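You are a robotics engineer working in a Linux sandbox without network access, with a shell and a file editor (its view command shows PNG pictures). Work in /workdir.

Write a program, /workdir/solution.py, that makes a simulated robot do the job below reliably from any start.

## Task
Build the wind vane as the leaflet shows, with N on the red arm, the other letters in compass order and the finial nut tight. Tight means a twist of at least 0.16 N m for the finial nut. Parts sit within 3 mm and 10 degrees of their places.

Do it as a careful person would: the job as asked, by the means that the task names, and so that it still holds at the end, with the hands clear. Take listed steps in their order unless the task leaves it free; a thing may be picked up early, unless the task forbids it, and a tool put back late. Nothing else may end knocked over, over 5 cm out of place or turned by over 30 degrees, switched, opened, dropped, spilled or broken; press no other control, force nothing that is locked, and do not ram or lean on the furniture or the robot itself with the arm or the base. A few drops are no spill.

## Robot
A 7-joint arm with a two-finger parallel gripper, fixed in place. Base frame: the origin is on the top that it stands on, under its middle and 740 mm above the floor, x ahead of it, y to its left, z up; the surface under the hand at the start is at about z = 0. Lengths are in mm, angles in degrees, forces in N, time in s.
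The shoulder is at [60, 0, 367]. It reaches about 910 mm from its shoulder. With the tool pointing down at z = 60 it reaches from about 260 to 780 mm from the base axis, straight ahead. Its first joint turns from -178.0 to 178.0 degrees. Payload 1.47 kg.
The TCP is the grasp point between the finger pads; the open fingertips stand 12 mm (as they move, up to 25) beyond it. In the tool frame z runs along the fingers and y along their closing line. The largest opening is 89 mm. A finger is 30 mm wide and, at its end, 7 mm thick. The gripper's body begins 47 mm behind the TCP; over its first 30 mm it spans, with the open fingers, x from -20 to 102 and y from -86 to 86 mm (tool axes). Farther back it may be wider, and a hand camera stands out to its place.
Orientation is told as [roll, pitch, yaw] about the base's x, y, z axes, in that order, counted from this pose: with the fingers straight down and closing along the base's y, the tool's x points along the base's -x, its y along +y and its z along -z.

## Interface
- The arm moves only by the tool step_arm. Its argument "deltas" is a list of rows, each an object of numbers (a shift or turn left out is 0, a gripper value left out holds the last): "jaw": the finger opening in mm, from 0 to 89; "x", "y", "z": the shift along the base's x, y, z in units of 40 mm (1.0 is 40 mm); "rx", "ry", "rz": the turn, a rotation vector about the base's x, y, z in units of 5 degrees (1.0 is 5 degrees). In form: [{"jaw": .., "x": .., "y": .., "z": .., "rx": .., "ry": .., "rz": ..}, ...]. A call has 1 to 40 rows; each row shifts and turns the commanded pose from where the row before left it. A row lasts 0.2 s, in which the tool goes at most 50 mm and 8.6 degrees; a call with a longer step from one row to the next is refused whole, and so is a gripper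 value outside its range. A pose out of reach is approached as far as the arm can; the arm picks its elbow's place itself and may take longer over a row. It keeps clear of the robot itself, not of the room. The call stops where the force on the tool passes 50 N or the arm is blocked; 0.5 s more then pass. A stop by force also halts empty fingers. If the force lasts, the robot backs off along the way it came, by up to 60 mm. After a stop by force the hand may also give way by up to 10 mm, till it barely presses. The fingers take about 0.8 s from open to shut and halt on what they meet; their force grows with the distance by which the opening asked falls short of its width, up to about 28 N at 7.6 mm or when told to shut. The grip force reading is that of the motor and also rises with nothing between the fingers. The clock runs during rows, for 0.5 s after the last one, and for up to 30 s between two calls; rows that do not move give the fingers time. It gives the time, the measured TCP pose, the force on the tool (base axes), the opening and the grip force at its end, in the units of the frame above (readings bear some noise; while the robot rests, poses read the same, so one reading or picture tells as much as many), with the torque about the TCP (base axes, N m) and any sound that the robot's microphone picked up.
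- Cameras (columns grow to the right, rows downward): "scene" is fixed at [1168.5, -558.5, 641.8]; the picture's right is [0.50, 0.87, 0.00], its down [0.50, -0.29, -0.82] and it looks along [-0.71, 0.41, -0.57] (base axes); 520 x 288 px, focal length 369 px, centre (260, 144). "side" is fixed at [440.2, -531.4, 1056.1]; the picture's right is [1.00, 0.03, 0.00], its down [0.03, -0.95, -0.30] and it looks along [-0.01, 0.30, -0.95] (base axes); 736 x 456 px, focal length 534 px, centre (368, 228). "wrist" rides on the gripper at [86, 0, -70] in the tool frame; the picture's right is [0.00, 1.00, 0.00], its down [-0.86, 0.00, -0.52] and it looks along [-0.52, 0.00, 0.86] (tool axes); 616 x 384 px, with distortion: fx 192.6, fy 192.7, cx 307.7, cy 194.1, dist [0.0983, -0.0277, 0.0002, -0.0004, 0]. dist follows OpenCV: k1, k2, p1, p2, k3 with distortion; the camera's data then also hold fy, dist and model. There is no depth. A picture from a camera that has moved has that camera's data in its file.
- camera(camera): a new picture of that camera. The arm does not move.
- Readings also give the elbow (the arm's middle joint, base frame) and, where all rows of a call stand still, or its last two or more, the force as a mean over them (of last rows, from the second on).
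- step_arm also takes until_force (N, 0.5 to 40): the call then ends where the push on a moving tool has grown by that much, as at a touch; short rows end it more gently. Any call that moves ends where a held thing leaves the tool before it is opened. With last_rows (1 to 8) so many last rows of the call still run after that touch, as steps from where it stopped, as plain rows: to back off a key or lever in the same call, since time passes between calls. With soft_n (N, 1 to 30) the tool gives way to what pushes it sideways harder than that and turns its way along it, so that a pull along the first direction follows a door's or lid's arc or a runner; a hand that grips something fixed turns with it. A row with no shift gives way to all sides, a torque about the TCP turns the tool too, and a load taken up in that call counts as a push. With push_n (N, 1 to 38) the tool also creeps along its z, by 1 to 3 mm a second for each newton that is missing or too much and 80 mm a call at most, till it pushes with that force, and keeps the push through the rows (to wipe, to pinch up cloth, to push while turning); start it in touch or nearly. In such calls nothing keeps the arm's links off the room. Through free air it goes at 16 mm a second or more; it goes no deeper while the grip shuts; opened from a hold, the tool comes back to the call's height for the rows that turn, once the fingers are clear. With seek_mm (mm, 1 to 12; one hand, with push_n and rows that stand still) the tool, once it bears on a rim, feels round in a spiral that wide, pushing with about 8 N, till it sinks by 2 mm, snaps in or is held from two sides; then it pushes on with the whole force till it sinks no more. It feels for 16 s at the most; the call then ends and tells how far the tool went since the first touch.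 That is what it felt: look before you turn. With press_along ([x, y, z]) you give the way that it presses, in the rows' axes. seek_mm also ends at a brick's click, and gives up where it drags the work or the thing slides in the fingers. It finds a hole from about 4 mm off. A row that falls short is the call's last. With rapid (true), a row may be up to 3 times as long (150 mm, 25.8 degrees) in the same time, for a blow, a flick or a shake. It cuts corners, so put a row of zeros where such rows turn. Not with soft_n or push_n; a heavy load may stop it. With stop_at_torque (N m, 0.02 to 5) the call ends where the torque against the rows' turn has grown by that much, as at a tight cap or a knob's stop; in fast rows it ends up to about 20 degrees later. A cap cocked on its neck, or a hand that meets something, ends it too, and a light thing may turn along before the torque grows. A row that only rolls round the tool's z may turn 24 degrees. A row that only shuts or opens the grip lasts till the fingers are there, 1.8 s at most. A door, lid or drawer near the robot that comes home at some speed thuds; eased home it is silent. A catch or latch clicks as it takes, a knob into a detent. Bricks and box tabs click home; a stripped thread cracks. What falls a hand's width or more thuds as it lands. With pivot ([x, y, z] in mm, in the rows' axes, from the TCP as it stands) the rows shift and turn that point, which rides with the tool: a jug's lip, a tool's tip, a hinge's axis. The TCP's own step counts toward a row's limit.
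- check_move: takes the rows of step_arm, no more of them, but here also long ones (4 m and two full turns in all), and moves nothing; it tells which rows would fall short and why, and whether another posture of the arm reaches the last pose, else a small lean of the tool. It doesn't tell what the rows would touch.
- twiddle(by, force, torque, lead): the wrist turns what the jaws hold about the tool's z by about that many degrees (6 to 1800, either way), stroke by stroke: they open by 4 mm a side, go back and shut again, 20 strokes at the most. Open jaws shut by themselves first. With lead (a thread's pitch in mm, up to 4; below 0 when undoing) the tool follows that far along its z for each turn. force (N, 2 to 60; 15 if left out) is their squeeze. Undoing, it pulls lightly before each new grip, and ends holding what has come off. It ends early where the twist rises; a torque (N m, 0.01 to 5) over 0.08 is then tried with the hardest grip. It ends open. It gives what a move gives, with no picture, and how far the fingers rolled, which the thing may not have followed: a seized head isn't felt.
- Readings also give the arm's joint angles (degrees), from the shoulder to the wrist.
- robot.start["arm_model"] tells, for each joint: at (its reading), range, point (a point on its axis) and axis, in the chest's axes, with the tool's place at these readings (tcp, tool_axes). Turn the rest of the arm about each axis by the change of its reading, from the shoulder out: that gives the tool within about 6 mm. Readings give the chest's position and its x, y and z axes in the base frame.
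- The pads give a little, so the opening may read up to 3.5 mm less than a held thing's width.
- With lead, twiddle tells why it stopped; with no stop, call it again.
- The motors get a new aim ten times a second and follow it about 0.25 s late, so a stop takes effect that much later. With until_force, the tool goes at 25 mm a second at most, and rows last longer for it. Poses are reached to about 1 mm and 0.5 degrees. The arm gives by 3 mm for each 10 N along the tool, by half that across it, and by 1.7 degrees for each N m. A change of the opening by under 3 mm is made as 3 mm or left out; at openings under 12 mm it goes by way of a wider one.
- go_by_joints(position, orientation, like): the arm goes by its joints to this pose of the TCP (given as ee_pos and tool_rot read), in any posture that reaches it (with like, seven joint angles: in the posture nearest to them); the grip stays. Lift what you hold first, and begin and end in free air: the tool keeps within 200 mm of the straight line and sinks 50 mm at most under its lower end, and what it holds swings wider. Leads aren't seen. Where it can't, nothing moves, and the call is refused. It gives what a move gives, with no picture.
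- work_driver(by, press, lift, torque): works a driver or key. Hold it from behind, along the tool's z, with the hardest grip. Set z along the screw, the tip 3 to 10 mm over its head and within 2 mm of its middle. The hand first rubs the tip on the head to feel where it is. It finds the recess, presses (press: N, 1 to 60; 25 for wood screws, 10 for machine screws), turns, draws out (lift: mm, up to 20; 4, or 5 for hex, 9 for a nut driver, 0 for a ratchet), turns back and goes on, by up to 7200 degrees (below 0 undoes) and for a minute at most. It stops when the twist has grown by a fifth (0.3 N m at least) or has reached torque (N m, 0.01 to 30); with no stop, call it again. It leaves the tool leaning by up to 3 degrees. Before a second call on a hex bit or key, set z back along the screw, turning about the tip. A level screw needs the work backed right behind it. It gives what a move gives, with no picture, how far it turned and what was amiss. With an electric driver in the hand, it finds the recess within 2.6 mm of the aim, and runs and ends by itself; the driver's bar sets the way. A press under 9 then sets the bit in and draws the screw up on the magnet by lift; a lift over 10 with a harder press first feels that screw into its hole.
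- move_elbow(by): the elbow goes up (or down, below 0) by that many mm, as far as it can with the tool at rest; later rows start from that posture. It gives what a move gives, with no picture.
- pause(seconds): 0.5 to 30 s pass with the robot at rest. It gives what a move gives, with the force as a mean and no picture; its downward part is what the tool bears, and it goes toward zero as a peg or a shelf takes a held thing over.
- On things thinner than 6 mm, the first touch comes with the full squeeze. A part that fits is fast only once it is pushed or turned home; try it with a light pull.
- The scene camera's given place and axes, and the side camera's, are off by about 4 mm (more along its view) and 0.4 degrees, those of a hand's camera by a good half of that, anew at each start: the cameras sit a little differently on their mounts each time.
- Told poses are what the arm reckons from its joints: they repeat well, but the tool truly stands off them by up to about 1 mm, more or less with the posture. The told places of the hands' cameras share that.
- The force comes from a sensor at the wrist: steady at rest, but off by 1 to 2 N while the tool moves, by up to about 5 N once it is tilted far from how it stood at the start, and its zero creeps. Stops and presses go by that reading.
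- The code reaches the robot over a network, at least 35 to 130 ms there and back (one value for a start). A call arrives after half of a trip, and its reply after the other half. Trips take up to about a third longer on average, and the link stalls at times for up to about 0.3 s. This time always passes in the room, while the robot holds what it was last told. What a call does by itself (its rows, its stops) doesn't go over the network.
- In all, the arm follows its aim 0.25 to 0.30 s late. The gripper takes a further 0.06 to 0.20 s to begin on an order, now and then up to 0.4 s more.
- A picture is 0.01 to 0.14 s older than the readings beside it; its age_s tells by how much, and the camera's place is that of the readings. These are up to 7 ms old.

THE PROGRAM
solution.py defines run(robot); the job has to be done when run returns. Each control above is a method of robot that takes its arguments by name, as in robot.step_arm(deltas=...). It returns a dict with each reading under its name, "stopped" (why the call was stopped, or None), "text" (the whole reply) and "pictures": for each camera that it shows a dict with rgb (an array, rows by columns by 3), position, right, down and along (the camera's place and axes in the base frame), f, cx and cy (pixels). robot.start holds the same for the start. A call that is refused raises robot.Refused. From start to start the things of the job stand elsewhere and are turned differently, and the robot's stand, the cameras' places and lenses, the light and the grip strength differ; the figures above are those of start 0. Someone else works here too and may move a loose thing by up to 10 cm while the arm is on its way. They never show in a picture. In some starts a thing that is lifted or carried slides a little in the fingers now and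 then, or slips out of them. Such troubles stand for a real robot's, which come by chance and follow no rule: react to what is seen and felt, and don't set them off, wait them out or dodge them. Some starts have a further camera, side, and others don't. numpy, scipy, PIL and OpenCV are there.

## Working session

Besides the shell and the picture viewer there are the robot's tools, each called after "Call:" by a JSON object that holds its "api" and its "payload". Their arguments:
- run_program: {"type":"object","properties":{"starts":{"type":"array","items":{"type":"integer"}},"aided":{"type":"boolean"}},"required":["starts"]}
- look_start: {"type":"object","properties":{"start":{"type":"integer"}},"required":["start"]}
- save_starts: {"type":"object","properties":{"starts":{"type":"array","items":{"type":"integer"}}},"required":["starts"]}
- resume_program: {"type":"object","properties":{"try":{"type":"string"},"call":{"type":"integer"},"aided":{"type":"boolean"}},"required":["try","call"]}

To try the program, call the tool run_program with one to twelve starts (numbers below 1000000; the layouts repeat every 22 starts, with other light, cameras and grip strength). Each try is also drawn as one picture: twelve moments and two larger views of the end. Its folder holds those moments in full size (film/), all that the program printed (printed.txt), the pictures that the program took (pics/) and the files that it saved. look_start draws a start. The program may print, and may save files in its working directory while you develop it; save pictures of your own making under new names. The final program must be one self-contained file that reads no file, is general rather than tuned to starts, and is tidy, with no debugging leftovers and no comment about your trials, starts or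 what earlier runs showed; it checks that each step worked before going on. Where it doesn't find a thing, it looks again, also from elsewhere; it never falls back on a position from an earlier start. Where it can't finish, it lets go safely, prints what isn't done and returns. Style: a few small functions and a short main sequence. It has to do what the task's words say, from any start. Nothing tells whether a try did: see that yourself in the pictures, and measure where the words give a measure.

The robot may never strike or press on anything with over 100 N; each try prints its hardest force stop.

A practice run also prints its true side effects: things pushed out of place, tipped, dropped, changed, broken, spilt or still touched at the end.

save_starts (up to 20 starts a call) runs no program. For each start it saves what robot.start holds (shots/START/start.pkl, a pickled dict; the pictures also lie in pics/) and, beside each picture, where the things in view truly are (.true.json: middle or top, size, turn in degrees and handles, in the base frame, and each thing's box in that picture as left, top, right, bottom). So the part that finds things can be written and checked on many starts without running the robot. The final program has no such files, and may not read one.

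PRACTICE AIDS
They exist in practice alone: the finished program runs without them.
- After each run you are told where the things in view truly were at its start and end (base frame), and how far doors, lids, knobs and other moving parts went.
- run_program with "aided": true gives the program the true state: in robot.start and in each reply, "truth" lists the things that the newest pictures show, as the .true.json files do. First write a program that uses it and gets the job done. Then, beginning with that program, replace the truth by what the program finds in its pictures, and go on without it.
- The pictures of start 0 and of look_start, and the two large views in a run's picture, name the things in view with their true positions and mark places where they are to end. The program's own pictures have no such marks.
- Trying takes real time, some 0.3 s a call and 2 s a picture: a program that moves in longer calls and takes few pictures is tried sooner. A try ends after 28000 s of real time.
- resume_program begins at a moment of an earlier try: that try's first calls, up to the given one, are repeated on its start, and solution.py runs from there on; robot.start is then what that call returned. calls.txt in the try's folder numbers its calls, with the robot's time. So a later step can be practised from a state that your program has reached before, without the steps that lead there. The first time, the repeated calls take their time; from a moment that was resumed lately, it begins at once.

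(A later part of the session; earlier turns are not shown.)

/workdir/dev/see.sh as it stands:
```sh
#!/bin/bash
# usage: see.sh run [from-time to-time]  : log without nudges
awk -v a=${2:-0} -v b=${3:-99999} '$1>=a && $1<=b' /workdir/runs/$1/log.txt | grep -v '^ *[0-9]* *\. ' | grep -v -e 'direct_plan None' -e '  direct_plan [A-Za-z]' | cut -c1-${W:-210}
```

```bash
cd /workdir; for r in 028_start2 028_start4 028_start7 028_start11; do echo $r; grep -e INHAND -e STOP -e '!! adv' -e twiddle runs/$r/log.txt | cut -c1-165; done
```

```text
028_start2
  131    INHAND N 22 lean 0 camup -0.0 nominal err[-0.3 -0.5 -0.8][-0.  0. -0.] used err[-0.5 -0.6 -0.8][-0. -0.  0.] w 5.2
  202    INHAND E 29 lean 1 camup -0.0 nominal err[-0.8 -1.8 22.7][-0. -1. -0.] used err[-1.  -1.6 22.5][ 1.  0. -0.] w 5.2
  203    STOP stopped in row 3: the force on the tool changed by as much as was asked; the commanded pose now lies on the row's line, as far along as the tool got [ 
  293     INHAND E 30 lean 1 camup 0.0 nominal err[-1.1 -0.1 24.3][-0. -1.  0.] used err[-1.2 -1.  24.4][-0.  1. -0.] w 4.8
  336  !! advance it does not go on
  370    INHAND E 40 lean 0 camup 0.0 nominal err[-0.4  0.1 -1.2][ 0.  0. -0.] used err[-0.2 -0.2 -0.8][-0.  0. -1.] w 4.8
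  445    INHAND W 47 lean 10 camup 0.2 nominal err[ 0.6 -0.6  2.8][ 0.  0. -0.] used err[ 1.4 -1.7  1.8][ 1.  1. -1.] w 5.2
  520    INHAND S 54 lean 40 camup 0.6 nominal err[ 0.7 -0.2 -1.7][ 0. -0. -0.] used err[ 0.4 -0.1 -1.7][ 0.  0. -0.] w 30.0
  567      STOP the held thing left the tool; the commanded pose is now the measured one [ 629.  -358.4  205.1] [ 0.7 -0.2 -0.5] 0.0
  576  !! advance the held thing left the tool; the commanded pose is now the measured one
  628    INHAND S 68 lean 30 camup -0.5 nominal err[ 0.5 -0.1 -1.3][-0.  0.  0.] used err[ 0.6  0.1 -1.2][-0. -1.  0.] w 4.8
  680    INHAND S 73 lean 0 camup -0.0 nominal err[ 0.6 -0.3 -1.2][ 0.  0. -1.] used err[ 0.5 -0.1 -1.1][ 1.  1. -0.] w 5.2
  730  !! advance the hand cannot get at it
  748  !! advance the hand cannot get at it
  765  !! advance the hand cannot get at it
  784  !! advance the hand cannot get at it
  800  !! advance the hand cannot get at it
  818  !! advance the hand cannot get at it
  835  !! advance the hand cannot get at it
  852  !! advance the hand cannot get at it
  865  !! advance the hand cannot get at it
  882  !! advance the hand cannot get at it
028_start4
  136      STOP the held thing left the tool; the commanded pose is now the measured one [662.9 255.9 141. ] [-1.3 -1.  -2.7] 0.0
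  154  !! advance the held thing left the tool; the commanded pose is now the measured one
  210    INHAND N 33 lean 19 camup 0.3 nominal err[-0.   0.  -0.2][ 118.   29. -117.] used err[-0.1  0.2 -0.2][ 118.   30. -118.] w 18.2
  256  !! advance it is not where it was
  300    INHAND N 42 lean 30 camup -0.5 nominal err[-0.5 -0.6  2.5][-0.  0. -0.] used err[-0.3  0.   0.6][ 0.  1. -1.] w 5.0
  369    INHAND E 49 lean 10 camup 0.2 nominal err[ 0.1  0.6 -0.3][-0.  0. -0.] used err[ 0.1 -0.1  0. ][-0. -0. -0.] w 30.0
  430  !! advance it is not where it was
  449  !! advance it is not where it was
  468  !! advance it is not where it was
  488  !! advance it is not where it was
  505  !! advance it is not where it was
  524  !! advance it is not where it was
  543  !! advance it is not where it was
  556  !! advance it is not where it was
  586  !! advance it is not where it was
  616  !! advance it is not where it was
028_start7
  132    INHAND N 22 lean 0 camup 0.0 nominal err[0.4 0.1 2.6][ 0.  0. -0.] used err[-0.1 -0.3  1.9][-1.  2. -0.] w 5.1
  212    INHAND E 29 lean 0 camup 0.0 nominal err[ 1.3  0.8 12.9][-0. -0. -0.] used err[1.  1.1 4.9][ 2. -4. -1.] w 4.7
  308     INHAND E 30 lean 0 camup 0.0 nominal err[ 1.4 -1.2 15.7][-0.  0.  0.] used err[ 2.2 -1.9  6.4][-4. -1.  0.] w 4.7
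  324  !! advance it does not go on
  356    INHAND E 37 lean 1 camup 0.0 nominal err[-5.3 -1.2 25.4][-0. -1. -1.] used err[-6.1 -1.3 26.1][ 0. -1. -1.] w 5.5
  358    STOP stopped in row 3: the force on the tool changed by as much as was asked; the commanded pose now lies on the row's line, as far along as the tool got [5
  445     INHAND E 38 lean 1 camup 0.0 nominal err[-2.5 -0.9 26.1][-0. -1.  0.] used err[-0.6 -0.3 16.3][-1. -2. -0.] w 4.7
  470  !! advance it does not go on
  507    INHAND E 45 lean 0 camup -0.0 nominal err[-0.2 -0.5  2.9][-0. -0.  0.] used err[0.2 0.3 2. ][ 1. -2. -0.] w 4.7
  594    INHAND W 52 lean 0 camup 0.0 nominal err[-0.  -1.   0.2][  0.  -0. 180.] used err[ 0.5 -1.   0.6][  -0.    0. -180.] w 4.7
  662    INHAND S 59 lean 0 camup -0.0 nominal err[0.5 0.2 0.7][ 0. -0.  0.] used err[ 0.4 -0.3  0.2][ 1. -1.  0.] w 5.1
  728    INHAND bearing 66 lean 0 camup 0.0 nominal err[-0.   0.6 -0.1]0.0 used err[ 0.2  0.4 -0.4]0.0 w 25.4
  916    INHAND hub 73 lean 40 camup 0.6 nominal err[ 0.4 -0.8  2.3][ 0. -1.] used err[ 0.8 -0.   2. ][ 1. -0.] w 51.9
 1021    INHAND scoop 1 80 lean 60 camup 0.9 nominal err[ 1.1  2.1 -2.8][-0. -0.  0.] used err[ 0.9  1.8 -2.9][ 4. -4.  1.] w 35.5
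 1096    INHAND scoop 2 87 lean 40 camup -0.6 nominal err[-2.1  0.4  1.8][-0. -0. -3.] used err[-3.6  0.9 -1.3][ 2. -2. -1.] w 35.5
 1169    INHAND scoop 3 94 lean 10 camup 0.2 nominal err[ 0.8  0.2 -2.4][-1. -2.  0.] used err[ 0.6  0.3 -2.5][-1. -2.  0.] w 14.0
 1210    INHAND scoop 3 99 lean 60 camup 0.9 nominal err[ 1.1 -1.5 -0.1][-0. -0.  2.] used err[ 1.3 -1.5 -0.2][-1.  2.  1.] w 35.5
 1290    INHAND cover 106 lean 20 camup 0.3 nominal err[-0.1 -0.4 -0.8]0.0 used err[ 0.2 -1.1 -0.6]0.0 w 19.5
 1382    INHAND vane 113 lean 0 camup 0.0 nominal err[1.6 0.2 0.4][ 1. -1.  0.] used err[ 1.6  0.7 -0.2][ 2. -2.  0.] w 19.9
 1472    INHAND nut 120 lean 0 camup 0.0 nominal err[-0.1 -0.1  0.2]0.0 used err[-0.3 -0.3  0.5]2.0 w 27.3
 1548    twiddle 1080.0 [470.  166.4 167.9] [ 0.1 -0.3 -0.2]
 1609    twiddle 940.0 [470.4 166.4 164.9] [-0.1  0.  -0.1]
 1633    STOP the twist at the wrist rose to the torque asked for [470.  166.5 165. ] [ 0.   0.1 -0.7] 42.1
 1633    twiddle 133.0 [470.  166.5 165. ] [ 0.   0.1 -0.7]
028_start11
  151    INHAND scoop 1 24 lean 10 camup 0.2 nominal err[-0.4  2.  -0.2][-156.  -90.    0.] used err[-0.3  1.2 -0.3][155.  89.  -3.] w 14.0
  202    INHAND N 29 lean 0 camup 0.0 nominal err[-0.2  0.9 -0.3][-0. -0.  0.] used err[0.  1.2 0. ][-1.  1.  0.] w 5.1
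  275    INHAND E 36 lean 0 camup -0.0 nominal err[-0.2  1.4  0.5][0. 0. 0.] used err[-0.3  1.2  0.7][-0.  0.  0.] w 4.7
  351    INHAND W 43 lean 0 camup -0.0 nominal err[0.5 0.4 0.7][   0.    1. -180.] used err[ 0.7 -0.1  0.5][  -0.    0. -180.] w 4.7
  421    INHAND S 50 lean 0 camup -0.0 nominal err[0.8 0.6 0.7][0. 0. 0.] used err[0.8 0.6 0.6][ 0.  0. -0.] w 4.7
  487    INHAND bearing 57 lean 40 camup 0.6 nominal err[ 0.2 -0.1 -0.3]0.0 used err[ 0.6 -0.3 -0.3]1.0 w 25.7
  677    INHAND hub 64 lean 40 camup 0.6 nominal err[0.7 0.9 0.3][0. 0.] used err[0.2 1.2 0.1][1. 0.] w 53.8
  787    INHAND scoop 1 71 lean 60 camup -0.9 nominal err[-1.7  1.1 -0.3][-0. -0. -0.] used err[-1.9  1.1 -0.5][-1.  2.  1.] w 35.9
  863    INHAND scoop 2 78 lean 55 camup -0.8 nominal err[ 0.1 -0.1 -0.6][94. 55. -1.] used err[ 0.5  0.1 -0.3][93. 55. -1.] w 13.7
  916    INHAND scoop 2 83 lean 70 camup 0.9 nominal err[ 0.1 -1.  -2. ][-156.  -90.    0.] used err[-0.1 -1.3 -2.1][-153.  -89.    1.] w 35.5
  967    INHAND scoop 2 88 lean 70 camup 0.9 nominal err[1.1 1.5 0.2][-0. -0.  1.] used err[ 0.9  1.6 -0. ][-1. -1.  2.] w 35.9
 1058     INHAND scoop 3 95 lean 25 camup -0.4 nominal err[ 0.6  0.6 -1.5][ 22. -39.   2.] used err[ 1.   0.7 -1.1][ 23. -42.   1.] w 35.5
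 1082  !! advance no free way for the arm
 1124    INHAND scoop 3 102 lean 0 camup 0.0 nominal err[0.4 1.5 0.6][2. 0. 0.] used err[0.5 1.1 0.2][ 2. -0. -0.] w 13.7
 1176    INHAND scoop 3 107 lean 0 camup -0.0 nominal err[ 1.8  0.3 -0.2][ 90. 156.  -0.] used err[ 1.9  0.3 -0.3][ -91. -155.    0.] w 13.7
 1234    INHAND scoop 3 112 lean 40 camup -0.6 nominal err[ 1.8 -2.7  1.8][ 0. -0. -1.] used err[ 1.9 -2.6 -0. ][-4. -3.  0.] w 35.5
 1312    INHAND cover 119 lean 0 camup 0.0 nominal err[ 0.2  0.1 -0. ]0.0 used err[ 0.5 -0.   0.1]1.0 w 19.5
 1407    INHAND vane 126 lean 0 camup -0.0 nominal err[ 0.8  1.2 -1.6][ 1. -1.  0.] used err[ 1.   1.3 -1.8][ 1. -1.  0.] w 19.9
 1505    INHAND nut 133 lean 0 camup 0.0 nominal err[0.  0.5 0.2]0.0 used err[0.4 0.4 0.4]2.0 w 28.5
 1581    twiddle 1080.0 [362.9  59.3 170.7] [ 0.6 -0.3 -0.4]
 1643    STOP the grip shut on nothing [363.   59.8 187.5] [ 0.9 -0.4 -0.1] 0.0
 1643    twiddle 800.0 [363.   59.8 187.5] [ 0.9 -0.4 -0.1]
 1656    STOP the grip shut on nothing [363.2  60.4 187.5] [ 0.2 -0.2  0.1] 0.0
 1656    twiddle 1.0 [363.2  60.4 187.5] [ 0.2 -0.2  0.1]
 1658    STOP the jaws are shut, and hold nothing [363.2  60.4 187.5] [ 0.5 -0.4 -0.5] 0.0
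 1658    twiddle 0.0 [363.2  60.4 187.5] [ 0.5 -0.4 -0.5]
 1660    STOP the jaws are shut, and hold nothing [363.2  60.4 187.5] [ 0.3 -0.5 -0.5] 0.0
 1660    twiddle 0.0 [363.2  60.4 187.5] [ 0.3 -0.5 -0.5]
 1670  !! advance it does not get tight
 1696    STOP stopped in row 2: the force on the tool changed by as much as was asked; the commanded pose now lies on the row's line, as far along as the tool got [3
 1697    STOP stopped in row 2: the force on the tool changed by as much as was asked; the commanded pose now lies on the row's line, as far along as the tool got [3
 1699      STOP the held thing left the tool; the commanded pose is now the measured one [367.1  61.2 187.9] [ 0.2 -0.1 -0.7] 0.0
 1710  !! advance the held thing left the tool; the commanded pose is now the measured one
```

```bash
cd /workdir; awk '$1>=1495' runs/028_start11/log.txt | cut -c1-170 | head -64; echo; awk '$1>=1472 && $1<=1490' runs/028_start7/log.txt | cut -c1-150
```

```text
 1505    INHAND nut 133 lean 0 camup 0.0 nominal err[0.  0.5 0.2]0.0 used err[0.4 0.4 0.4]2.0 w 28.5
 1505    fit cross [133] share 0.56 moved [ 0.3 -0.1 -0.2] [0.  0.  0.2] err[-0.3  0.5 -0.1][-0.  0.  0.]
 1507    . 0.0 [363.2  60.8 180.8] F [ 0.6 -0.1 -1.3] 28.5
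 1507    lower 1.2
 1509     . [ 0.  -0.4 -2.7] [363.3  59.9 178.4] F [ 0.4 -0.3 -1.4] 28.5
 1510     . [-0.1  0.2 -0.9] [363.3  59.8 177.5] F [ 0.4  0.  -1.2] 28.5
 1512     . [-0.1  0.3 -0.9] [363.   60.8 177.2] F [ 0.5 -0.3 -1. ] 28.5
 1513     . [ 0.1 -0.4 -0.9] [363.   60.9 175.8] F [ 0.5 -0.1 -1.2] 28.5
 1514     . [-0.   0.  -0.9] [363.5  60.6 175.3] F [ 0.8 -0.5 -1.1] 28.5
 1516     . [ 0.  -0.1 -0.9] [363.7  60.5 173.9] F [ 1.4 -1.5 -1.2] 28.5
 1517     . [ 0.1 -0.2 -0.9] [363.7  60.4 173.7] F [ 0.9 -0.4 -1.3] 28.5
 1519     . [ 0.  -0.  -0.9] [363.6  60.1 172.3] F [ 0.9 -0.8 -1.4] 28.5
 1519    -> lower True 0s
 1581    twiddle 1080.0 [362.9  59.3 170.7] [ 0.6 -0.3 -0.4]
 1643    STOP the grip shut on nothing [363.   59.8 187.5] [ 0.9 -0.4 -0.1] 0.0
 1643    twiddle 800.0 [363.   59.8 187.5] [ 0.9 -0.4 -0.1]
 1656    STOP the grip shut on nothing [363.2  60.4 187.5] [ 0.2 -0.2  0.1] 0.0
 1656    twiddle 1.0 [363.2  60.4 187.5] [ 0.2 -0.2  0.1]
 1658    STOP the jaws are shut, and hold nothing [363.2  60.4 187.5] [ 0.5 -0.4 -0.5] 0.0
 1658    twiddle 0.0 [363.2  60.4 187.5] [ 0.5 -0.4 -0.5]
 1660    STOP the jaws are shut, and hold nothing [363.2  60.4 187.5] [ 0.3 -0.5 -0.5] 0.0
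 1660    twiddle 0.0 [363.2  60.4 187.5] [ 0.3 -0.5 -0.5]
 1660    release nut Hold(w28 c4 skew0)
 1664   !! screw_on_nut it does not get tight
 1670   -> look views[134, 135] 1s
 1670   fit cross [134, 135] share 0.50 moved [0.3 0.3 0.1] [-0. -0.  0.] err[ 0.   0.8 -0. ][-0.  0.  0.]
 1670   spin hub [-0.1  0.1  1.6] err[0.4 0.4 1.1][0. 1.] yaw on cross -119
 1670   spin vane [-0.  -0.2 -0.3] err[ 1.7  2.1 -0.1][ 0. -1.  0.] yaw on cross -0
 1670  !! advance it does not get tight
 1670  advance nut
 1670   inspect nut
 1686    -> look views[136, 137, 138] 2s
 1686   direct_plan nut
 1686   -> direct_plan Plan(Hold(w28 c0 skew0) lean 0 at [364.1  60.9 143. ] up [-0.  0.  1.]) 1s
 1686   pick nut Hold(w28 c0 skew0)
 1690    fit nut [139] share 0.71 moved [-0.1  0.1  0.2] [ 0.2 -0.5  0.2] err[ 0.   0.4 -0.1]0.0
 1695    shut 28.5 F [-2.1 -0.1  0.2] lean 0
 1696    STOP stopped in row 2: the force on the tool changed by as much as was asked; the commanded pose now lies on the row's line, as far along as the tool got [363.3 
 1697    STOP stopped in row 2: the force on the tool changed by as much as was asked; the commanded pose now lies on the row's line, as far along as the tool got [363.3 
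 1697   -> pick Hold(w28 c0 skew0) 0s
 1697   screw_on_nut nut Plan(Hold(w28 c0 skew0) lean 0 at [364.1  60.9 143. ] up [-0.  0.  1.])
 1697    carry nut Plan(Hold(w28 c0 skew0) lean 0 at [364.1  60.9 143. ] up [-0.  0.  1.]) 13
 1699      STOP the held thing left the tool; the commanded pose is now the measured one [367.1  61.2 187.9] [ 0.2 -0.1 -0.7] 0.0
 1699     !! travel the held thing left the tool; the commanded pose is now the measured one
 1699    !! carry the held thing left the tool; the commanded pose is now the measured one
 1699   !! screw_on_nut the held thing left the tool; the commanded pose is now the measured one
 1699   let_go nut Hold(w28 c0 skew0)
 1700    . 0.0 [366.4  60.8 187.4] F [ 1.  -0.2  0.3] 0.0
 1701    . 0.0 [366.3  60.8 187.3] F [ 0.7 -0.4  0.3] 0.0
 1701    lose nut
 1710   -> look views[140, 141] 2s
 1710   fit cross [140, 141] share 0.44 moved [-0.7 -0.5  0.5] [-0.1 -0.   0. ] err[-0.7  0.2  0.5][-0.  0.  0.]
 1710   spin hub [ 0.   0.1 -3.5] err[-0.3 -0.   1.3][ 0. -3.] yaw on cross -123
 1710   spin vane [0.7 0.1 0.5] err[1.5 2.  0.6][ 1. -1.  1.] yaw on cross 0
 1710  !! advance the held thing left the tool; the commanded pose is now the measured one
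 1710  advance nut
 1710   find_again nut
 1727    -> look views[142, 143, 144] 2s
 1727    -> search nut 0.38 err[-114.5  103.2 -128.4]76.0 nut 0.36 err[-114.   102.4 -131.5]81.0 nut 0.33 err[-111.9  102.1 -132.5]72.0 1s
 1727    discovered
 1758    -> look views[145, 146, 147, 148, 149, 150, 151] 4s
 1758    -> search nut 0.30 err[-153.6  143.1 -125. ]74.0 nut 0.30 err[-154.6  142.9 -124.3]73.0 nut 0.29 err[-154.2  145.7 -128.3]73.0 2s
 1758    discovered
 1758   -> find_again False 9s

 1472    INHAND nut 120 lean 0 camup 0.0 nominal err[-0.1 -0.1  0.2]0.0 used err[-0.3 -0.3  0.5]2.0 w 27.3
 1472    fit cross [120] share 0.58 moved [-0.6 -0.1 -0.2] [ 0.   0.  -0.1] err[-0.1  0.3  0.1][ 0. -0.  0.]
 1474    . 0.0 [469.6 167.3 179.9] F [ 0.   0.  -1.1] 27.3
 1474    lower 1.2
 1475     . [ 0.5 -0.3 -2.2] [471.1 167.  178.2] F [ 0.1 -0.4 -0.6] 27.3
 1477     . [-0.5 -0.1 -0.9] [469.8 167.3 177.3] F [ 0.1 -0.1 -0.9] 27.3
 1478     . [ 0.4 -0.3 -0.9] [471.  167.2 175.6] F [-0.2  0.1 -0.9] 27.3
 1479     . [-0.   0.  -0.9] [471.  167.2 175.6] F [-0.2  0.1 -0.8] 27.3
 1481     . [-0.   0.  -0.9] [470.6 167.  174.5] F [ 0.   0.1 -0.7] 27.3
 1482     . [ 0.   0.  -0.9] [470.6 167.1 173.3] F [ 0.   0.4 -0.9] 27.3
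 1484     . [ 0.   0.1 -0.9] [470.7 167.2 173.3] F [ 0.   0.4 -1. ] 27.3
 1485     . [ 0.   0.1 -0.9] [470.6 167.2 172.1] F [ 0.1  0.2 -1. ] 27.3
 1485    -> lower True 0s
```

```bash
cd /workdir; W=170 dev/see.sh 028_start2 710 750 | head -20; W=170 dev/see.sh 028_start11 1030 1085 | head -40; grep -n -i -B1 -A12 twiddle runs/021_start18/log.txt | cut -c1-420 | head -40
```

```text
  713     -> look views[74, 75] 1s
  713     fit cross [74, 75] share 0.57 moved [ 0.4 -0.4  0.8] [-0.1 -0.3  0.2] err[ 0.1 -0.2 -1.1][-0. -0. -0.]
  713     fit S [74, 75] share 0.62 moved [0.  0.1 0.3] [ 0.2  0.1 -0.8] err[ 0.2  0.4 -1.2][ 0. -0. -1.]
  713  advance bearing
  713   inspect bearing
  730    -> look views[76, 77, 78] 1s
  730    -> search bearing 0.81 err[-0.2 -0.3 -0.8]0.0 bearing 0.81 err[-0.2 -0.3 -0.8]0.0 bearing 0.80 err[-0.2 -0.3 -0.8]0.0 0s
  730   staging_plan bearing
  730   -> staging_plan None 0s
  730   staging_plan bearing
  730   -> staging_plan None 0s
  730   staging_plan bearing None
  730   -> staging_plan None 0s
  730  !! advance the hand cannot get at it
  730  advance bearing
  730   inspect bearing
  748    -> look views[79, 80, 81] 1s
  748    -> search bearing 0.79 err[ 0.3 -0.  -1.3]0.0 bearing 0.79 err[ 0.2 -0.1 -1.3]0.0 bearing 0.78 err[ 0.2 -0.1 -1.2]0.0 0s
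  748   staging_plan bearing
  748   -> staging_plan None 0s
 1032    shut 35.5 F [ 0.4 -0.3 -0.2] lean 20
 1036   -> pick Hold(w36 c12 skew0) 0s
 1036   slide_on scoop 3 Plan(Hold(w36 c12 skew0) lean 20 at [347.   56.   67.2] up [-0.  0.  1.])
 1036    carry scoop 3 Plan(Hold(w36 c12 skew0) lean 20 at [347.   56.   67.2] up [-0.  0.  1.]) 21.5
 1036      !! route no free way for the arm
 1036     !! travel no free way for the arm
 1036    !! carry no free way for the arm
 1036   !! slide_on no free way for the arm
 1036   let_go scoop 3 Hold(w36 c12 skew0)
 1052    parking_plan scoop 3 Hold(w36 c12 skew0)
 1052    -> parking_plan Plan(Hold(w36 c12 skew0) lean 25 at [440.6 246.    5.4] up [ 0.  -0.7  0.7]) 0s
 1052    set_down scoop 3 Plan(Hold(w36 c12 skew0) lean 25 at [440.6 246.    5.4] up [ 0.  -0.7  0.7])
 1052     carry scoop 3 Plan(Hold(w36 c12 skew0) lean 25 at [440.6 246.    5.4] up [ 0.  -0.7  0.7]) 20
 1058     INHAND scoop 3 95 lean 25 camup -0.4 nominal err[ 0.6  0.6 -1.5][ 22. -39.   2.] used err[ 1.   0.7 -1.1][ 23. -42.   1.] w 35.5
 1060     lower 10
 1068     -> lower True 0s
 1068     release scoop 3 Hold(w36 c12 skew0)
 1082   -> look views[96, 97] 2s
 1082   fit cross [96, 97] share 0.59 moved [0.5 0.7 0.2] [ 0.  -0.  -0.1] err[0.9 1.  0. ][-0.  0.  0.]
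 1082   spin hub [ 0.   0.  -0.6] err[ 1.3  0.4 -0.6][ 1. -0.] yaw on cross -122
 1082  !! advance no free way for the arm
 1082  advance scoop 3
 1082   inspect scoop 3
```

```bash
cd /workdir; ls; ls dev src; wc -l src/*.py
```

```text
dev
pics
runs
shots
solution.py
src
start0
dev:
an1.py
base.py
build.sh
c1.py
colours.pkl
data.py
drops.py
e1.py
kin.py
layouts.py
lib.py
m.png
m2.png
offline.py
ovl.py
p1.py
p2.py
pcommon.py
replay.py
see.sh
shape.py
sheet.py
smoke.py
sub.py
truth.py
truthpose.py
vis.py
wrap.py

src:
00_head.py
10_shapes.py
20_reach.py
30_grips.py
35_seats.py
40_arm.py
45_viewpoints.py
50_fit.py
55_search.py
60_scene.py
70_steps.py
90_run.py
   92 src/00_head.py
   95 src/10_shapes.py
  200 src/20_reach.py
  141 src/30_grips.py
  105 src/35_seats.py
   74 src/40_arm.py
   27 src/45_viewpoints.py
  212 src/50_fit.py
  187 src/55_search.py
  214 src/60_scene.py
  215 src/70_steps.py
   63 src/90_run.py
 1625 total
```

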